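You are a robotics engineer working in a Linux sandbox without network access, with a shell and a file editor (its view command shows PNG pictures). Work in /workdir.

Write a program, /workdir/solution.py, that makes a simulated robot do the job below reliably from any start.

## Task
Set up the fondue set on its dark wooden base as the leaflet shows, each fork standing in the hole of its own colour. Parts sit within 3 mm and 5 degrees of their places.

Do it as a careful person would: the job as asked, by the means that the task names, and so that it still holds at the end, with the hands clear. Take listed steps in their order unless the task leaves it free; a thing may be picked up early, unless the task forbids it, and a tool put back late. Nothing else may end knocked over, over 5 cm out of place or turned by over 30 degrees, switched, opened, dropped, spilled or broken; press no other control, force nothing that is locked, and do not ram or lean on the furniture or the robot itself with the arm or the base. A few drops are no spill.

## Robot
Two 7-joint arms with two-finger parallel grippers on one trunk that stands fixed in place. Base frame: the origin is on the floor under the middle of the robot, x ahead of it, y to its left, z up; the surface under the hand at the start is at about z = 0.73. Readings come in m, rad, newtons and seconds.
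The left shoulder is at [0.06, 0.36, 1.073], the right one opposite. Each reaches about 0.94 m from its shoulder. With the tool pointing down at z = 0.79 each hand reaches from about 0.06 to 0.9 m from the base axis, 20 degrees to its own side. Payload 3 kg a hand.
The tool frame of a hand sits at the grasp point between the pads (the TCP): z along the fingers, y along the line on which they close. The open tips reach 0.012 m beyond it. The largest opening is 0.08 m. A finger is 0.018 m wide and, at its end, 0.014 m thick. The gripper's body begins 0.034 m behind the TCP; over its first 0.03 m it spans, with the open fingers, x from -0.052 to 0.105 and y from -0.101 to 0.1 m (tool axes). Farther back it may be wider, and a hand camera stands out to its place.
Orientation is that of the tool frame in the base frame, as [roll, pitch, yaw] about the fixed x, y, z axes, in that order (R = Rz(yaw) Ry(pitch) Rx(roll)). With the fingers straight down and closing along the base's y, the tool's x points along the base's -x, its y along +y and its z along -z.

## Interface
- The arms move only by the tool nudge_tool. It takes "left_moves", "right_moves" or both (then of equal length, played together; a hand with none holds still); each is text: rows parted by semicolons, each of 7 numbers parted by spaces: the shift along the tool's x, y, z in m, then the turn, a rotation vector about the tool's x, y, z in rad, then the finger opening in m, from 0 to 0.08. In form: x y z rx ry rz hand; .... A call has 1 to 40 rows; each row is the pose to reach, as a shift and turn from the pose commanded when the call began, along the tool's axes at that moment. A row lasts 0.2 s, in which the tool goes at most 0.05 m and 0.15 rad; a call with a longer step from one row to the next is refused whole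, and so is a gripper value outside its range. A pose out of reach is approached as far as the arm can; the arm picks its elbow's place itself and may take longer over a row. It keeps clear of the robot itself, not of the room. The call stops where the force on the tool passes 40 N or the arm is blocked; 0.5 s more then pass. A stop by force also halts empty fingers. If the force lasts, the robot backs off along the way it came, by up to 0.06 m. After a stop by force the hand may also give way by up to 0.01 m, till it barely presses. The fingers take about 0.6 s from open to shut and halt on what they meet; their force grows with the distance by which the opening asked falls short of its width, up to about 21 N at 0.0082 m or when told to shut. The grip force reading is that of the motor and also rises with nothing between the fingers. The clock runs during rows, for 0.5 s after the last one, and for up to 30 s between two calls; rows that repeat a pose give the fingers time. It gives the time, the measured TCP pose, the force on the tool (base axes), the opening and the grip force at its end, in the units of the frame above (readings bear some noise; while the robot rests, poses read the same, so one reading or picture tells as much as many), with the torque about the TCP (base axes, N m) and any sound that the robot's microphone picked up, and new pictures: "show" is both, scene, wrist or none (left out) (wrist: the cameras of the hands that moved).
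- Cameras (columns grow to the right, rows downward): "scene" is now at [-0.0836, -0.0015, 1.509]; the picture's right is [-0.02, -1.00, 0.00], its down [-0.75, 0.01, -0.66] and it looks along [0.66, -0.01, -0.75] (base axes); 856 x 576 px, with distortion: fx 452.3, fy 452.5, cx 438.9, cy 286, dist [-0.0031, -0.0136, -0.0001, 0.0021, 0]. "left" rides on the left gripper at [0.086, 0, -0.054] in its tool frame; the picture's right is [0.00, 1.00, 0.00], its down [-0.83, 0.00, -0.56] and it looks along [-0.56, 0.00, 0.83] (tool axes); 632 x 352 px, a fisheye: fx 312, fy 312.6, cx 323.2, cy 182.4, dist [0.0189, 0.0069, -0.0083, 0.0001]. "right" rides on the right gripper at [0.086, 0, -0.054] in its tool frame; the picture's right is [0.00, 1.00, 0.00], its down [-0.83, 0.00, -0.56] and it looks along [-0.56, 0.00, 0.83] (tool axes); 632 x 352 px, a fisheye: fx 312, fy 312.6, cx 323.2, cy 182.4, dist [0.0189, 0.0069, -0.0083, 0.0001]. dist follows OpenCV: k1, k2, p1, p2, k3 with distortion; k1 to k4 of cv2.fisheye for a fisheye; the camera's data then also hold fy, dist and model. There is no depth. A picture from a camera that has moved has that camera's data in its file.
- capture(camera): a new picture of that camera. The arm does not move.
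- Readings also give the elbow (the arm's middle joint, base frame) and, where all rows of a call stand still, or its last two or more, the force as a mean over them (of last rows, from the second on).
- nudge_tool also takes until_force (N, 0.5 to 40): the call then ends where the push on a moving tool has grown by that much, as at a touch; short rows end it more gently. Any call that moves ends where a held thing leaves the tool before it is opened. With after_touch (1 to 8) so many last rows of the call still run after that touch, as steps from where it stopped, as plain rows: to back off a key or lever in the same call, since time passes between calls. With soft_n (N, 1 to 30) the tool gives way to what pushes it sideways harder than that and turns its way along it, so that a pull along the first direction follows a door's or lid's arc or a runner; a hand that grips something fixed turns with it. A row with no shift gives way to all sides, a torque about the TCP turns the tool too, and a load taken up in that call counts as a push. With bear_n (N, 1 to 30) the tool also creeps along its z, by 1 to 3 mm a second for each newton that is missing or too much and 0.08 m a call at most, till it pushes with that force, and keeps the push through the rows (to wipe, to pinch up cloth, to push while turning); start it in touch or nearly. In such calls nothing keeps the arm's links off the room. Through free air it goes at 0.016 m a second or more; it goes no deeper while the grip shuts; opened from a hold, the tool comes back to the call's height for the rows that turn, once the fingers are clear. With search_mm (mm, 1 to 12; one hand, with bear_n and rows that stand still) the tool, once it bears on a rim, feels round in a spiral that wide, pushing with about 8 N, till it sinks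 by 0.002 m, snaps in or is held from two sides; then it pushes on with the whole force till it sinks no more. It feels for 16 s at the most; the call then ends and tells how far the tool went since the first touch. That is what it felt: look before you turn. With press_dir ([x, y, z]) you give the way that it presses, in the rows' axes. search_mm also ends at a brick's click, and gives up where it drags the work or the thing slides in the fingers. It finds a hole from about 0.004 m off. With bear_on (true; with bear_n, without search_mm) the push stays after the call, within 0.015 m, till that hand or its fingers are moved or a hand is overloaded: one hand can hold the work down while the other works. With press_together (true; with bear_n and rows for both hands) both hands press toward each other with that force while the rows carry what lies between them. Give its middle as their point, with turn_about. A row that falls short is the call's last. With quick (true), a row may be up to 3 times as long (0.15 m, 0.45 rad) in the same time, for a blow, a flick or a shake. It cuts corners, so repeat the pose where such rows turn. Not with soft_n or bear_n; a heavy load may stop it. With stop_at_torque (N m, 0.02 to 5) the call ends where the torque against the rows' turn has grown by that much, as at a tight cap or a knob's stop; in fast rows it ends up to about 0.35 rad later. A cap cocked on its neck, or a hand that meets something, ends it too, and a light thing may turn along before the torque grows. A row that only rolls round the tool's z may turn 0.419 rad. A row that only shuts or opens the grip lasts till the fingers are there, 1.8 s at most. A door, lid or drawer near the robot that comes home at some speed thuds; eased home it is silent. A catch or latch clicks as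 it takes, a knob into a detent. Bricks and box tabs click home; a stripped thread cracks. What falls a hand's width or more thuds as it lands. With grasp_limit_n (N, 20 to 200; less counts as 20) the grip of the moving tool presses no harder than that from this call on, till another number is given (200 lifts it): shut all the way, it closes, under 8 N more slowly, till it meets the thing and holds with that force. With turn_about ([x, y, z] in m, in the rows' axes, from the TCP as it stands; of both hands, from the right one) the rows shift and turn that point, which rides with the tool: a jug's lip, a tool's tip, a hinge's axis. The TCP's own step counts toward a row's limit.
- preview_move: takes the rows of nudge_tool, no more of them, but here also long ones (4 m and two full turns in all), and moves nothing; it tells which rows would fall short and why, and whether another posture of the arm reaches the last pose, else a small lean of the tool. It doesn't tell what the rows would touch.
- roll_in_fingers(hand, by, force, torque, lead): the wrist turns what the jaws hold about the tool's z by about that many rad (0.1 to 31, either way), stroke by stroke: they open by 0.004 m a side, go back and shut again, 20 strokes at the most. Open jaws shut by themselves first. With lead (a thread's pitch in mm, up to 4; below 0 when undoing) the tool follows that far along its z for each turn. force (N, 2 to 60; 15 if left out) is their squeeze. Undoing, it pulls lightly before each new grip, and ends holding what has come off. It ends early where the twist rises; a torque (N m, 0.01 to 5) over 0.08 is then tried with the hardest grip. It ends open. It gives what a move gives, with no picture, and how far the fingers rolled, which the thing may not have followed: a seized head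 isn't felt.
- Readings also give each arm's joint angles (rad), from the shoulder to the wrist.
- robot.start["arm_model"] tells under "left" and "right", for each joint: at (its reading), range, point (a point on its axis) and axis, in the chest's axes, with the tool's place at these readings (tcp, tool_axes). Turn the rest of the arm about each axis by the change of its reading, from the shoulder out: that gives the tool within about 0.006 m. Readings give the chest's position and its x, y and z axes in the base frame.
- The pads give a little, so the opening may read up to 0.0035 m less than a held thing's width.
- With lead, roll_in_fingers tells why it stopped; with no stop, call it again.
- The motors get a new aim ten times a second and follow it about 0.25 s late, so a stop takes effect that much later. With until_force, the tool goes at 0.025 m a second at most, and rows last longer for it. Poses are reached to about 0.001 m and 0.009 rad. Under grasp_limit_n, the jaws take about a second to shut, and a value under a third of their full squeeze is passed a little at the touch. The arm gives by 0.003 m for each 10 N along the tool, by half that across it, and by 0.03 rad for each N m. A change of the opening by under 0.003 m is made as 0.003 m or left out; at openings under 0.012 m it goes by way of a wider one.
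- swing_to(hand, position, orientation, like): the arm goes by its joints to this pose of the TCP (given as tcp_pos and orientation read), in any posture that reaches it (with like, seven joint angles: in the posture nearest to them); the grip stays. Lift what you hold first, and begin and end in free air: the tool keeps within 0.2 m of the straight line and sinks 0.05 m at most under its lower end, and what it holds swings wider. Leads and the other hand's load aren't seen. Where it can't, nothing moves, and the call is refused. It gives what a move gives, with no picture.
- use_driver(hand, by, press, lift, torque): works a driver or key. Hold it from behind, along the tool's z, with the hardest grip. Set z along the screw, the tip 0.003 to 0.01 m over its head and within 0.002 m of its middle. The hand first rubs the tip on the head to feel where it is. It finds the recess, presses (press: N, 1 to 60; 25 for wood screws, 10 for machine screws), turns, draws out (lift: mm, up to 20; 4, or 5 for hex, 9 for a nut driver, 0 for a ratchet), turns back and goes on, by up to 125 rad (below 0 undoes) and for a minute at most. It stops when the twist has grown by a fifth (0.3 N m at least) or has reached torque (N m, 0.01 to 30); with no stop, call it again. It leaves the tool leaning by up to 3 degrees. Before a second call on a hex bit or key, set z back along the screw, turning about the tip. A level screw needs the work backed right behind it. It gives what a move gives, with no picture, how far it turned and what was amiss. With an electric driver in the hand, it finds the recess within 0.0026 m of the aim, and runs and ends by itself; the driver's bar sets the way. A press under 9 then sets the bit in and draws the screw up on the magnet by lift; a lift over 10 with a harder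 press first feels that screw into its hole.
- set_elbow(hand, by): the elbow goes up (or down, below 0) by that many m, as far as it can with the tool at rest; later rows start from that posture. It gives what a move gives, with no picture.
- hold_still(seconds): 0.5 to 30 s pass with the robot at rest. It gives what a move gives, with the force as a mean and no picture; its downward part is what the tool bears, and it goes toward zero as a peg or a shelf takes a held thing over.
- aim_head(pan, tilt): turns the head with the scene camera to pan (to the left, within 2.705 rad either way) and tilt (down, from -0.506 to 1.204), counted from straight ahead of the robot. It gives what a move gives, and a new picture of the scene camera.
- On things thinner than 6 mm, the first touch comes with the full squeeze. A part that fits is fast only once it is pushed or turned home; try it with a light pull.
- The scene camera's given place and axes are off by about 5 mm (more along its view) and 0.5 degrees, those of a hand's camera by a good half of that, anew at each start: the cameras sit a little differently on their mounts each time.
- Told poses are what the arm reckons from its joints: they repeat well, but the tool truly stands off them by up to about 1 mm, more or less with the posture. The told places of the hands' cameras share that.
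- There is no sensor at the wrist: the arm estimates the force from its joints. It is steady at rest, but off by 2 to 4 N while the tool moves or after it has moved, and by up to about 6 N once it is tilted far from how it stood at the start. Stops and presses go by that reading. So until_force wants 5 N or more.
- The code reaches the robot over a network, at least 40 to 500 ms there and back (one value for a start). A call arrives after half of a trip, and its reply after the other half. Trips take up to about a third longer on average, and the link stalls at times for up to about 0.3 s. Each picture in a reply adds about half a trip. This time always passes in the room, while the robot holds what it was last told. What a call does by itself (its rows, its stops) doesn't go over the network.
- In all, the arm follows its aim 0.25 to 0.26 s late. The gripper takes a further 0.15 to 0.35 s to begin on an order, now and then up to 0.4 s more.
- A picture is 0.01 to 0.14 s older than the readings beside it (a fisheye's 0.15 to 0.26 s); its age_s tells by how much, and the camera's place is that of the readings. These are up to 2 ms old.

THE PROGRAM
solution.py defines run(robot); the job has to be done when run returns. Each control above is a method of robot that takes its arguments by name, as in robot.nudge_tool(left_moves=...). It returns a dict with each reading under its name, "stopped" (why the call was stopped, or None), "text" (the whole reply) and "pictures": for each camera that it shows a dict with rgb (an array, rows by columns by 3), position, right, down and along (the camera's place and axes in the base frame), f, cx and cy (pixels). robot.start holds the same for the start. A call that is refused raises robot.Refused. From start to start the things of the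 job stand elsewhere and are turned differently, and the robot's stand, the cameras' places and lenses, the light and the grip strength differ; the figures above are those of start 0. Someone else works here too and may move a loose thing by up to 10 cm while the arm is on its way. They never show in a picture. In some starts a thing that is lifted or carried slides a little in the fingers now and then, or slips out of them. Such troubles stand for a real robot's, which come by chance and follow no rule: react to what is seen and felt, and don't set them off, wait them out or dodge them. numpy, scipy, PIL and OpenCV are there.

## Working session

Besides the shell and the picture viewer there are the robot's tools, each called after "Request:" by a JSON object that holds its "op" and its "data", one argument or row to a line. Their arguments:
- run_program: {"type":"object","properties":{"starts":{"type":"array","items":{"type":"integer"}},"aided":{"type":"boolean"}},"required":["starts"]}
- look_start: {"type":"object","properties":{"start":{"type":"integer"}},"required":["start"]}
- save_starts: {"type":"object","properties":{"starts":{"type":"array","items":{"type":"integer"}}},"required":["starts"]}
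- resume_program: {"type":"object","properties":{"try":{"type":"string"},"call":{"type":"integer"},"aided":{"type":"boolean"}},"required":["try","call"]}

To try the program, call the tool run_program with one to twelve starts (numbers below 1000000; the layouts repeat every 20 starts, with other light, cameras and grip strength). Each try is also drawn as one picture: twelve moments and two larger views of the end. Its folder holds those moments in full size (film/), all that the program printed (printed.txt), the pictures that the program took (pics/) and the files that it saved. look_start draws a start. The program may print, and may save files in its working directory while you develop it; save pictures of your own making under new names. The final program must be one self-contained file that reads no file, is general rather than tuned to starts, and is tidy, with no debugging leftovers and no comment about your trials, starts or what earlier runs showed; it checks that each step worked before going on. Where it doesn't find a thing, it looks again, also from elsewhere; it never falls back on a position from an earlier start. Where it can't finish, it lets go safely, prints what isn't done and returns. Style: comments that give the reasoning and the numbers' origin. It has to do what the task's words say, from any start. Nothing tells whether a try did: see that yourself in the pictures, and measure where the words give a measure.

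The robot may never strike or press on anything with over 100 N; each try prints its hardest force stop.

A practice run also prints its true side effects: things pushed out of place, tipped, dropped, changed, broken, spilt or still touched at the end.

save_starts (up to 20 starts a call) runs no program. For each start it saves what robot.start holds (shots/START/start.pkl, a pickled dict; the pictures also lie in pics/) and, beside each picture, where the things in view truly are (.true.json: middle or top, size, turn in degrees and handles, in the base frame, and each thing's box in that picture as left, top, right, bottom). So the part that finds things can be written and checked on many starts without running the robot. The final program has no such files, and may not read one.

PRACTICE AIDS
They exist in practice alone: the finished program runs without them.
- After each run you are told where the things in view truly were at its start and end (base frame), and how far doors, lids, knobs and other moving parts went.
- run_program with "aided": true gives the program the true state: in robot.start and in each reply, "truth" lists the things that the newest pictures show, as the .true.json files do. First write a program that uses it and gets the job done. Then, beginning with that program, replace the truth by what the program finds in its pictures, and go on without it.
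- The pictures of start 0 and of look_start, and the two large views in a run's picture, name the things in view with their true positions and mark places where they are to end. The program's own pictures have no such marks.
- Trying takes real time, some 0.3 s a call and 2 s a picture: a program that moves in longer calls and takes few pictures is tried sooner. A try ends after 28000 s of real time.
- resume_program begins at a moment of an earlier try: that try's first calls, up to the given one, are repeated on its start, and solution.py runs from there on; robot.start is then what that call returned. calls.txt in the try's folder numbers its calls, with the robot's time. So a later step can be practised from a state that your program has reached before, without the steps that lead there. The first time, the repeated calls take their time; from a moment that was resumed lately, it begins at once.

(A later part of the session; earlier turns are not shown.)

```bash
cd /workdir; cat src/50_moves.py
```

```text
# ---------------------------------------------------------------------------------------------
# Choosing grips, viewpoints and routes
# ---------------------------------------------------------------------------------------------

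TURNS = np.radians(np.arange(0, 360, 7.5))
STAND_OFF = 0.07                # from here, over its grip, the camera sees the whole of a part
MOST_LEAN = np.radians(65)      # beyond this, what is said of the posture no longer holds
SKEWS = np.radians([0, 20, -20, 40, -40, 60, -60])
MEETING_PLACE = np.array([0.52, 0.0, 1.06])     # in easy reach of both arms, and over everything


def stack(poses):
    return np.array([pose.p for pose in poses]), np.array([pose.R for pose in poses])


class Grips:
    """All grips on a part at one pose, by style and by turn about its axis: whether they are
    possible for an arm (score over 0), and how good they are (merit). With `at_hand`, only those
    count that are right under the hand as it stands. A side grip may be set at a `skew` to the
    rod, which the pads then swing round as they shut."""

    def __init__(self, arm, heights, part, pose, askew=False, side_grips=None, at_hand=False, skew=0.0):
        self.arm, self.part, self.pose, self.sideways = arm, part, pose, bool(side_grips)
        # The top of a rod that is in no socket may be 4 mm further from where it is seen.
        self.opening = part.opening + 0.008 * (askew and part.fallen and not self.sideways)
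        if skew:
            self.opening = (2 * part.barrel[0] + PAD_WIDTH * abs(np.sin(skew))) / np.cos(skew) + 0.008
        turns, grips = [Pose(R=rot(turn * Z)) for turn in TURNS], side_grips or part.grips()
        self.local = [[turn @ Pose(grip.p * Z, rot(skew * X)) @ grip.shifted(-grip.p * Z) for turn in turns]
                      for grip in grips]
        p, R = (np.array(a) for a in zip(*map(stack, self.local)))
        self.allowed = part.can_grip(p, R, askew) | self.sideways
        p, R = self.tools = pose(p), pose.R @ R
        posture = Posture(arm, p + STAND_OFF * Z, R)
        lean = np.arccos(np.clip(-R[..., 2, 2], -1, 1))
        turn = self.turn_from(arm.pose)
        # The hand comes straight down till its tips are 4 mm beyond the top, then along the axis.
        self.along = 0 if self.sideways else part.height - part.grip_height + 0.016
        way = np.minimum(np.linalg.norm((p + self.along * pose.axis - arm.pose.p)[..., :2], axis=-1), 0.1)
        self.score = np.minimum(posture.ease, (MOST_LEAN - lean) / 0.15)
        if at_hand:
            self.score[(way > 0.02) | (turn > 0.2)] = -1
        if skew:
            spine = np.linspace(0, part.height, 40)[:, None] * Z
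            swung = np.array([carried(grip.inv()(spine), *tools) for grip, *tools in zip(grips, p, R)])
            self.score[heights.gap(swung) < -0.002] = -1
        # A side grip feels for the surface under it, so it needs less room there.
        ok = self.score > 0
        self.score[ok] = np.minimum(self.score[ok], arm.score(
            heights, p[ok] + 0.002 * self.sideways * Z, R[ok], self.opening, np.mean(part.widths)))
        # Best are an upright part and hand, little moving, and fingers clear of clutter.
        tips = carried(fingers(self.opening).points(0.007), p, R)
        amid_clutter = np.mean(tips[..., 2] < heights.clutter.within(0.005)[heights.cells(tips)], -1)
        self.merit = (0.15 * self.score - 0.35 * pose.tilt - 0.25 * lean - 0.03 * np.abs(posture.roll)
                      - 0.02 * turn - 0.3 * way - np.sqrt(amid_clutter) - 0.4 * abs(skew))
        for failed in part.failed_grips:
            self.merit -= 0.4 * (np.linalg.norm(p - failed.p, axis=-1) < 0.02) * (self.turn_from(failed) < 0.4)

    def turn_from(self, pose):
        return np.arccos(np.clip((np.sum(self.tools[1] * pose.R, (-1, -2)) - 1) / 2, -1, 1))

    def level(self):
        """Leaves the grips whose fingers, on their way down, pass on either side of a rod."""
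        self.score[np.abs(self.tools[1][..., 2, 1]) > 0.27 * np.sin(self.pose.tilt)] = -1
        return self

    def avoid(self, points):
        """Marks down the grips that bring the hand near these points of the other hand. The two
        fingers' tips do come to 11 mm of each other."""
        tree, ok = KDTree(points), self.score > 0
        for skin, ample in ((fingers(self.opening).points(0.007), 0.01), (HAND_SKIN, 0.025)):
            gaps = tree.query(carried(skin, *self.tools)[ok], distance_upper_bound=ample)[0].min(-1)
            self.score[ok] = np.minimum(self.score[ok], 2 * gaps / ample - 1)
        return self


class Transfer:
    """The best way for one arm to take a part from one pose to another with a single grip."""

    def __init__(self, source, target):
        part = self.part = source.part
        self.arm, self.opening, self.sideways = source.arm, source.opening, source.sideways
        self.to_hand_over = False
        turn = TURNS[None, :] - TURNS[:, None]
        fits = np.abs(wrap(turn, part.period)) < 1e-3 if part.period and not self.sideways else True
        score = np.minimum(source.score[:, :, None], target.score[:, None, :])
        score = np.where(source.allowed[:, :, None] & fits, score, -1)
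        merit = np.where(score > 0, score + source.merit[:, :, None] + target.merit[:, None, :], -9)
        best = style, i, j = np.unravel_index(np.argmax(merit), merit.shape)
        self.score, self.merit = score[best], merit[best]
        self.tool = source.pose @ source.local[style][i]
        self.source, self.target = self.tool @ target.local[style][i].inv(), spun(target.pose, turn[i, j])
        clear = self.tool.shifted(source.along * self.source.axis)
        self.way_in = [clear.shifted((STAND_OFF - source.along) * Z), clear, self.tool]


def best_transfer(pairs):
    return max(itertools.starmap(Transfer, pairs), key=lambda transfer: transfer.merit)


def plan_transfer(sources, arms, heights, target, stages):
    """A transfer by one of these sets of grips straight to the target or, where no grip suits
    both ends well, to that one of the `stages` from which the best second one leads there."""
    def grips(pose):
        return {arm: Grips(arm, heights, sources[0].part, pose) for arm in arms}

    def best(sources, targets):
        return best_transfer((source, targets[source.arm]) for source in sources)

    targets = grips(target)
    plan = best(sources, targets)
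    # A second handling has its own risk, so it must gain a third of the ample room.
    worth = plan.score + 0.33
    for stage in stages:
        if worth > 0.6:
            break
        first = best(sources, grips(stage))
        if first.score > worth:
            second = best(grips(first.target).values(), targets)
            if second.score > worth:
                plan, worth = first, min(first.score, second.score)
    return plan


def plan_sideways(heights, rod, poses, targets, to_hand_over, at_hand, skews=(0.0,)):
    """A transfer that takes a rod from the side, as it is at one of these poses, to one of the
    targets, which are listed for each arm."""
    grips = partial(Grips, heights=heights, part=rod, side_grips=rod.side_grips(to_hand_over))
    plan = best_transfer(pair for arm in targets for pair in itertools.product(
        [grips(arm, pose=pose, at_hand=at_hand, skew=skew).level() for pose in poses for skew in skews],
        [grips(arm, pose=pose) for pose in targets[arm]]))
    plan.to_hand_over = to_hand_over
    return plan


def held_up(arm, rod):
    """Poses in which a rod is held out to the other hand, so tilted that neither has to lean far."""
    turns = [rot(-arm.mirror * np.radians(degrees) * X) for degrees in (45, 60, 75)]
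    return [Pose(MEETING_PLACE - R @ rod.middle, R) for R in turns]


def plan_viewpoint(arms, heights, target, distance, slant, facing):
    """The arm and tool pose whose camera has a free view of a point from this distance, or from
    a little further if need be, and as nearly as may be at this slant from the vertical and
    along `facing`, either way."""
    R = np.array([tool_turn(yaw, np.radians(lean)) for yaw in TURNS[::2] for lean in range(-30, 31, 15)])
    along = R @ CAMERA_MOUNT.axis
    options = []
    for arm, further in itertools.product(arms, (0, 0.05, 0.1)):
        p = target - (distance + further) * along - R @ CAMERA_MOUNT.p
        sight = target - np.linspace(0.06, distance, 40)[:, None] * along[:, None]
        scores = [arm.score(layer, p, R, FULL_OPENING) for layer in (heights, heights.clutter)]
        score = np.minimum.reduce([*scores, heights.gap(sight, 0.01) / 0.01])
        merit = (score - 0.05 * np.abs(Posture(arm, p, R).roll) - 5 * further
                 - 0.3 * np.linalg.norm(p - arm.pose.p, axis=1)
                 - 0.4 * np.abs(np.arccos(-along[:, 2]) - slant) + 0.7 * np.minimum(np.abs(along @ facing), 0.6))
        options += [(merit[i], arm, Pose(p[i], R[i])) for i in np.flatnonzero(score > 0.3)]
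    if not options:
        raise Trouble("no hand camera can get a view there")
    return max(options, key=lambda option: option[0])[1:]


def turning(arm, start, goal):
    """The tool's orientation as a function of the share of the way, and the whole angle. The
    lean and the turn about the vertical are blended apart, and the turn goes the way round
    that keeps the last joint within its range."""
    leans, yaws, rolls = [], [], []
    for pose in (start, goal):
        lean, away = swing(-Z, pose.axis), pose.p - arm.shoulder
        leans.append(rotvec(lean))
        yaws.append(Pose(R=lean.T @ pose.R @ DOWN).yaw)
        rolls.append(np.arctan2(away[1], away[0]) - arm.mirror * Posture(arm, pose.p, pose.R).roll)
    lean, turn = leans[1] - leans[0], rolls[1] - rolls[0]
    turn += wrap(yaws[1] - yaws[0] - turn)
    return (lambda t: rot(leans[0] + t * lean) @ rot((yaws[0] + t * turn) * Z) @ DOWN,
            abs(turn) + np.linalg.norm(lean))


def cheapest_way(places, tolls):
    """The rows and columns of the cheapest way over a grid of places, from the middle of its first
    row to the middle of its last. A step costs its length times the toll where it is taken."""
    index = np.arange(tolls.size).reshape(tolls.shape)
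    steps = [(index[:-1], index[1:]), (index[:, :-1], index[:, 1:]),
             (index[:-1, :-1], index[1:, 1:]), (index[:-1, 1:], index[1:, :-1])]
    a, b = (np.concatenate([ends.ravel() for ends in side]) for side in zip(*steps))
    lengths = np.linalg.norm(places.reshape(-1, 3)[a] - places.reshape(-1, 3)[b], axis=1) + 1e-6
    graph = csr_matrix((lengths * (tolls.flat[a] + tolls.flat[b]), (a, b)), (tolls.size,) * 2)
    way, last = ([row[len(row) // 2]] for row in (index[0], index[-1]))
    _, (onward,) = dijkstra(graph, False, last, return_predecessors=True)
    while way[-1:] != last:
        way.append(onward[way[-1]])
    return np.transpose(np.unravel_index(way, tolls.shape))


def plan_route(arm, heights, goal, load=None):
    """Rows that take the tool up, across and down to `goal`, no higher than the things on the
    way demand, and round them where that is shorter. `load` is a held part's skin, in the tool
    frame; it is kept over open ground, where it would do least harm if it fell."""
    start, span = arm.pose, goal.p - arm.pose.p
    orientation, angle = turning(arm, start, goal)
    skin = np.concatenate([HAND_SKIN, fingers(arm.width).points(0.01)] + [load] * (load is not None))

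    def clear_poses(shares, offsets):
        """Poses at these shares of the straight way and offsets from it, raised as needed."""
        p = start.p + shares[..., None] * span + offsets[..., None] * unit(np.cross(Z, span))
        R = np.reshape([orientation(share) for share in shares.flat], (*shares.shape, 3, 3))
        R = np.broadcast_to(R, (*p.shape, 3))
        body, wrist = carried(skin, p, R), Posture(arm, p, R).skin()
        p[..., 2] += np.max([np.maximum(below - layer.gap(points, sideways), 0)
                             for layer, points, (sideways, below) in (
                                 (heights, body, AMPLE_UNDER_WAY), (heights, wrist, AMPLE_WRIST),
                                 (heights.clutter, body, AMPLE_UNDER_WAY))], 0)
        return p, R

    shares = np.linspace(0, 1, int(max(np.linalg.norm(span) / 0.02, angle / 0.15)) + 2)
    offsets = grid((0.24, 0.02)).ravel()
    p, R = clear_poses(shares[:, None], offsets)
    # A climb counts twice, as does a step with the load off the board. One at the end of the
    # arm's reach, or with the load beside something as high as the pot, counts five times.
    ease = Posture(arm, p, R).ease
    tolls = 1 + 4 * (1 - ease) ** 2 + 100 * (ease < -0.2)
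    if load is not None:
        under = heights.cells(p + R @ load.mean(0))
        tolls += heights.heights[under] < heights.level + BOARD_THICKNESS / 2
        tolls += sum(8 * (layer.within(margin)[under] - heights.level)
                     for layer in (heights, heights.clutter) for margin in (0.03, 0.05, 0.08))
    rows, columns = cheapest_way(p * (1, 1, 2), tolls).T
    # The grid's steps are cut in three and their corners rounded off.
    thirds = np.arange(-2, 3 * len(rows)) / 3
    p, R = clear_poses(*(uniform_filter1d(np.interp(thirds, np.arange(len(rows)), values), 5)
                         for values in (shares[rows], offsets[columns])))
    # Each point is as high as its neighbours need, and the way rises and falls just once.
    z = maximum_filter1d(p[:, 2], 5)
    p[:, 2] = np.minimum(np.maximum.accumulate(z), np.maximum.accumulate(z[::-1])[::-1])
    if Posture(arm, p, R).ease.min() < -0.3:
        raise Trouble(f"the {arm.side} arm has no way there within its reach")
    # Rows of 25 mm are an easy pace, at which corners are cut by a few mm only.
    return straight([start, *map(Pose, p, R), goal], 0.025)
```

```bash
cd /workdir; sed -n 1,330p src/60_job.py
```

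```text
# ---------------------------------------------------------------------------------------------
# The job
# ---------------------------------------------------------------------------------------------

PARK = np.array([0.42, 0.62, 1.12])     # beside the head camera's picture, and over everything
PARK_JOINTS = [-0.6, -0.4, 0.0, 2.3, 0.0, 1.0, 0.0]     # facing there, with no roll in the arm
HEAD_AIMS = ((0.0, 0.85), (0.45, 0.85), (-0.45, 0.85), (0.0, 0.6), (0.0, 1.1))      # pan, tilt
# Spots on and round the board, a little closer together than a hand camera sees from 0.3 m.
LOOKOUTS = grid((0.5, 0.25), (0.25, 0.25), (0, 1)).reshape(-1, 3) + (0, 0.1, 0)
ATTEMPTS = 8
LEAST_SCORE = 0.15              # a grip with less of the ample room is worth moving forks for
# How a part may hang off its last known pose, about the TCP, with y along the line on which the
# pads close and z along the part: gripped as it was seen, gripped after a mishap, or after
# sliding down and swinging.
IN_FINGERS = (0.0025, 0.001, 0.0, 0.025, 0.05, 0.03)
ASKEW = (0.005, 0.001, 0.0, 0.025, 0.08, 0.03)
SLID = (0.002, 0.001, 0.003, 0.025, 0.08, 0.03)
SLIDE_ROOM = 0.03               # about the pads' length: the most that a part can slide and stay


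class Job:
    def __init__(self, robot):
        self.robot = robot
        self.arms = [Arm(robot, side) for side in ("left", "right")]
        self.table = None
        self.head_error, self.head_cast = Pose(), np.ones(3)
        self.base_seen_by = None
        self.steps = []

    # Getting about

    def park(self, arm):
        side = -arm.mirror
        goal = Pose(PARK * (1, side, 1), tool_turn(0.6 * side))
        if np.linalg.norm(arm.pose.p - goal.p) > 0.03:
            # Until the table has been seen, all is taken as full up to the parking height.
            heights = self.table.heights() if self.table else HeightMap(PARK[2] - 0.03)
            arm.run(plan_route(arm, heights, goal))
            arm.straighten(PARK_JOINTS)

    def other(self, arm):
        return self.arms[arm is self.arms[0]]

    def travel(self, arm, goal, part=None):
        """Takes a hand, with the part that it holds, to `goal` and gives its view there."""
        self.park(self.other(arm))
        if arm.twisted and not part:
            self.park(arm)
        arm.raise_elbow()
        # The part is given room to slide down on the way.
        load = part and part.in_hand(part.skin) - (SLIDE_ROOM - AMPLE_UNDER_WAY[1]) * arm.pose.R[2]
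        return arm.follow(plan_route(arm, self.table.heights(), goal, load))

    # Looking

    def head_view(self, aim=None):
        for arm in self.arms:
            self.park(arm)
        if aim:
            self.robot.aim_head(pan=aim[0], tilt=aim[1])
            self.robot.hold_still(seconds=0.5)
        view = View(self.robot.capture(camera="scene")["pictures"]["scene"], self.head_cast)
        view.pose = view.pose @ self.head_error
        return view

    def hand_view(self, place, distance, arms=None, slant=0.6, facing=0 * Z):
        """A hand camera's view of a place in the base's frame; an upright hand's slant is 0.6."""
        heights, place = self.table.heights(), self.table.base(place)
        return self.travel(*plan_viewpoint(arms or self.arms, heights, place, distance, slant, facing))

    def survey(self):
        """Finds the base and all parts, turning the head if the base doesn't show."""
        for arm in self.arms:
            arm.calibrate()
            self.park(arm)
            arm.calibrate()
        for aim in (None, *HEAD_AIMS):
            view = self.head_view(aim)
            fit = find_base(view)
            if fit.support > 0.52 and self.take_stock(view, fit.pose):
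                return
        raise Trouble("the base was not found")

    def take_stock(self, view, base):
        """Notes what the head camera shows; tells whether a close look confirms the base."""
        self.head_cast = self.head_cast * view.balance(base(BARE_BOARD), BOARD_COLOUR)
        table = self.table = Table(base, find_leaflet(view, base))
        # The racks are fixed to the board. Each rod is looked at before it is taken.
        table.parts = [Leg(Pose(slot)) for slot in LEG_SLOTS] + [Fork(Pose(slot)) for slot in FORK_SLOTS]
        for kind in (Crown, Ring, Collar, Pot, Cup):
            table.parts.append(kind())
            table.find(view, table.parts[-1])
        table.note_clutter(view)
        close = self.hand_view(BLOCK_TOP * Z, 0.25).behind(table.screens(FIXTURES))
        fit = search([close], base_marks, Guess(base, BASE_FROM_AFAR))
        if fit.support > 0.5:
            self.head_error = view.pose.inv() @ fit.pose @ base.inv() @ view.pose
            table.base = fit.pose
        return fit.support > 0.5

    def check_board(self):
        """The board lies loose, so a collision may have dragged it, with all that is on it."""
        table, view = self.table, self.head_view()
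        fit, bar = find_base(view), rate(view, base_outline, table.base).support + 0.15
        moved = np.linalg.norm(fit.pose(FORK_HOLES) - table.base(FORK_HOLES), axis=1).max()
        if moved > 0.006 and fit.support > max(bar, 0.4):
            table.leaflet, table.base = fit.pose.inv() @ table.base @ table.leaflet, fit.pose
            table.note_clutter(view)
            self.refit_base(self.hand_view(BLOCK_TOP * Z, 0.3), BASE_FROM_AFAR)

    def refit_base(self, view, sigma=BASE_FROM_NEAR, marks=base_marks):
        """Sets the base where this view shows it. What is then measured against it in the same
        view is free of the errors of that arm and camera."""
        table = self.table
        guess = Guess(upright(table.base.p, table.base.yaw), sigma)
        fit = search([view.behind(table.screens(FIXTURES))], marks, guess)
        if fit.support > 0.5 and fit.in_view > 0.08:
            table.base, self.base_seen_by = fit.pose, view.arm

    def inspect(self, view, part, anywhere=True):
        """Measures a part in a close view, where it should be or else anywhere; tells whether
        it is there."""
        table = self.table
        if part.seat and part.is_near(part.seat):
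            self.refit_base(view)
        fit = table.measure(view, part, part.pose)
        # A round part that was dropped can match fairly at a wrong tilt, so all others are tried.
        sure = table.note(part, fit) and (fit.support > 0.7 or not (part.circles and part.dropped_at))
        return table.find(view, part) if anywhere and not sure else not part.lost

    def confirm(self, part):
        """Takes a close look at a part seen from afar, where one thing can pass for another. One
        picture tells a thin thing's distance poorly, so a lying rod is seen from two sides."""
        def look(arms, other_sight):
            across = unit(np.cross((base @ part.pose).axis, other_sight)) * part.lies
            return self.hand_view(part.pose(spot), 0.25, arms, facing=across)

        base, spot = self.table.base, part.barrel_middle if part.lies else part.middle
        part.lost = True                        # so the hand keeps well above it
        for _ in range(3):
            first = look(self.arms, Z)
            if not (self.inspect(first, part) and part.lies):
                break
            second = look([first.arm], base(part.pose(spot)) - first.pose.p)
            if self.table.locate(part, first, second):
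                break
        return not part.lost

    def seek(self, part):
        """Looks for a lost part where it was last, from the head, and then all round there,
        straight down so as to see into the gaps between things."""
        last = part.pose(part.middle) if part.pose else np.mean(BOARD, 0)
        spots = sorted(LOOKOUTS, key=lambda spot: np.linalg.norm(spot - last))
        looks = [partial(self.hand_view, last, 0.3), self.head_view]
        looks += [partial(self.hand_view, spot, 0.3, slant=0) for spot in (last, *spots)]
        decoys = []
        for look in looks:
            with suppress(Trouble):
                if self.table.find(look(), part, decoys):
                    decoys.append(self.table.base(part.pose(part.middle)))
                    if self.confirm(part):
                        return
        part.tries += ATTEMPTS // 2
        raise Trouble(f"the {part.name} was not found")

    def review(self, parts):
        """Measures again parts that were in their seats, in as few views as will show them. One
        that is covered even in its own view is taken to be still there."""
        def is_seen(part):
            sight = rate(view.behind(self.table.screens(part)), part.outline, self.table.base @ part.pose)
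            return sight.in_view > 0.3 and self.inspect(view, part, anywhere=False)

        while parts:
            view = self.hand_view(parts[0].pose(parts[0].middle), 0.3)
            parts = [part for part in parts if not is_seen(part) and part is not parts[0]]

    def assign_forks(self):
        """Gives each fork the hole whose paint is nearest to its handle's hue."""
        table, forks = self.table, self.table.of(Fork)
        view = self.hand_view(FORK_SLOTS.mean(0) + 0.06 * Z, 0.3)
        for fork in forks:
            for distance in (None, 0.2, 0.25):
                if distance:
                    view = self.hand_view(fork.pose(0.06 * Z), distance)
                fit = table.measure(view, fork, fork.pose)
                if table.note(fork, fit):
                    fork.tint = tint_of(fork.colour_in(view.behind(table.screens(fork)), fit.pose))
                    break
        view = self.hand_view(BLOCK_TOP * Z, 0.25)
        self.refit_base(view)
        paints = []
        for hole in FORK_HOLES:
            ring = ring_points(0.0095, BLOCK_TOP, 24, hole)
            colours = view.behind(table.screens()).colours(table.base(ring))
            if len(colours) < 8:
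                colours = self.hand_view(hole, 0.2).colours(table.base(ring))
            paints.append(tint_of(np.median(colours, 0)))
        hues = unit([np.zeros(3) if fork.lost else fork.tint for fork in forks])
        for fork, hole in zip(forks, linear_sum_assignment(hues @ unit(paints).T, maximize=True)[1]):
            fork.seat = Pose(FORK_HOLES[hole] - fork.sink * Z)
            if fork.lost:                       # it will be sought by the colour that is left over
                fork.tint = paints[hole]

    # Handling

    def plan_onward(self, sources, heights):
        """The transfer of a part toward its seat by one of these sets of grips. A rod may be stood
        in another socket on the way, for another grip to take it on; best in a rack or near its seat."""
        table, part = self.table, sources[0].part
        stages = sorted(table.vacant(part), key=lambda pose: abs(pose.p[0] - part.seat.p[0]) - at_racks(pose))
        return plan_transfer(sources, self.arms, heights, table.base @ part.aim,
                             [table.base @ pose for pose in stages])

    def plan(self, part, without=(), over=None):
        """How to take a part from where it is: as if the parts `without` were not there, or with
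        the arm that is `over` it."""
        heights, poses = self.table.heights(part, *without), part.readings(self.table.base @ part.pose)
        arms, at_hand = [over] if over else self.arms, bool(over)
        plans = [self.plan_onward([Grips(arm, heights, part, pose, part.askew, at_hand=at_hand)
                                   for arm in arms for pose in poses], heights)]
        if part.lies:
            # Its turn about its axis doesn't matter to a side grip, so two readings will do.
            meetings = {arm: held_up(arm, part) for arm in arms}
            plans.append(plan_sideways(heights, part, poses[:2], meetings, True, at_hand))
            # Where it lies too awkwardly to be handed over, it is first laid in the open.
            if max(plan.score for plan in plans) < LEAST_SCORE:
                places = {arm: self.table.open_places(arm, part) for arm in arms}
                if any(places.values()):
                    plans.append(plan_sideways(heights, part, poses[:1], places, False, at_hand, SKEWS))
        return max(plans, key=lambda plan: plan.merit)

    def stand(self, part, place):
        """Takes a part to a place other than its seat, where thrice the tolerance will do."""
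        seat, tries = part.seat, part.tries
        part.seat, part.tries, part.allowed = place, 0, 3.0
        try:
            self.assemble([part])
            part.tries = tries
        finally:
            part.seat, part.allowed = seat, AIMED_MISFIT

    def make_room(self, part):
        """Where the tall forks keep the hand from a loose part, stands the nearest ones elsewhere
        for a while. Tells whether it did."""
        table = self.table
        if isinstance(part, Rod) and not part.fallen:
            return False
        forks = sorted((fork for fork in table.of(Fork) if not fork.fallen and not fork.lost),
                       key=lambda fork: np.linalg.norm(fork.pose.p - part.pose.p))[:3]
        count = next((n for n in range(1, len(forks) + 1) if self.plan(part, forks[:n]).score > 0.3), 0)
        for fork in forks[:count]:
            # Not in its own hole, as that step comes later; and far from the part, yet near by.
            sockets = [pose for pose in table.vacant(fork) if np.linalg.norm(pose.p - part.pose.p) > 0.2
                       and all(np.linalg.norm(pose.p - own.seat.p) > 0.01 for own in (fork, part))]
            if not sockets:
                return False
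            part.displaced.append((fork, Pose(fork.socket_at(fork.pose).p)))
            self.stand(fork, max(sockets, key=lambda pose: np.linalg.norm(pose.p - part.pose.p)
                                 - 0.9 * np.linalg.norm(pose.p - fork.pose.p)))
        return count > 0

    def take_apart(self, part):
        """Where the set itself, or what fell on it, keeps the hand from a part, takes the last parts
        back to where they were laid out till there is room, and then that one. Tells whether it did."""
        moved = [other for other in self.steps[::-1] if other is not part and not other.is_near(other.home)]
        poses, seat, part.seat, count = [other.pose for other in moved], part.seat, part.home, 0
        if not part.is_near(part.home) and self.plan(part, moved).score > LEAST_SCORE:
            for n, other in enumerate(moved, 1):
                if count or not self.table.is_free(other, other.home):
                    break
                other.pose = other.home
                count = n * (self.plan(part).score > LEAST_SCORE)
        part.seat = seat
        for other, pose in zip(moved, poses):
            other.pose = pose
        for other in moved[:count] + [part][:count]:
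            self.stand(other, other.home)
        return count > 0

    @contextmanager
    def trying(self, plan):
        """Where a grip fails, the part is sought anew and other grips on it are preferred."""
        try:
            yield
        except Trouble:
            plan.part.failed_grips.append(plan.tool)
            plan.part.lost = True
            raise

    def approach(self, part):
        """Brings a hand over a part, where the close view confirms the planned grip."""
        missed_at = None
        for _ in range(6):
            if part.lies and not part.located and not part.lost:
                self.confirm(part)
            if part.lost:
                self.seek(part)
            plan = self.plan(part)
            if plan.score < LEAST_SCORE and self.make_room(part):
                continue
            if plan.score <= 0:
                part.lost = not self.take_apart(part)
                raise Trouble(f"no grip on the {part.name} had room and reach")
            arm = plan.arm
            if isinstance(part, Collar) and arm is not self.base_seen_by:
                # In the hand it will hide the base, so this arm measures that beforehand.
                self.refit_base(self.hand_view(0.1 * Z, 0.3, [arm]))
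            arm.set_opening(plan.opening)
            with self.trying(plan):
                view = self.travel(arm, plan.way_in[0])
            # Found again just where this view had missed it, it has not moved: the view is at fault.
            if missed_at and np.linalg.norm(missed_at(part.middle) - part.pose(part.middle)) < 0.003:
                return plan
            seen = self.inspect(view, part, anywhere=not part.fallen)
            missed_at = None if seen else part.pose
            # Each look shifts things a little, so a grip at hand need not be the very best.
            if seen and (part.located or not part.lies):
                nearby = self.plan(part, over=arm)
                if nearby.score > 0.8 * min(plan.score, 0.4):
                    return nearby
        raise Trouble(f"the {part.name} is not where it seemed to be")

    def grasp(self, plan):
        """Goes into the planned grip and shuts the fingers. A side grip has little of the pads
        on the rod, so it feels for the surface under it."""
        arm, part = plan.arm, plan.part
        way = [arm.pose, *plan.way_in, plan.tool.shifted(-0.004 * plan.sideways * Z)]
        arm.set_opening(plan.opening)
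```

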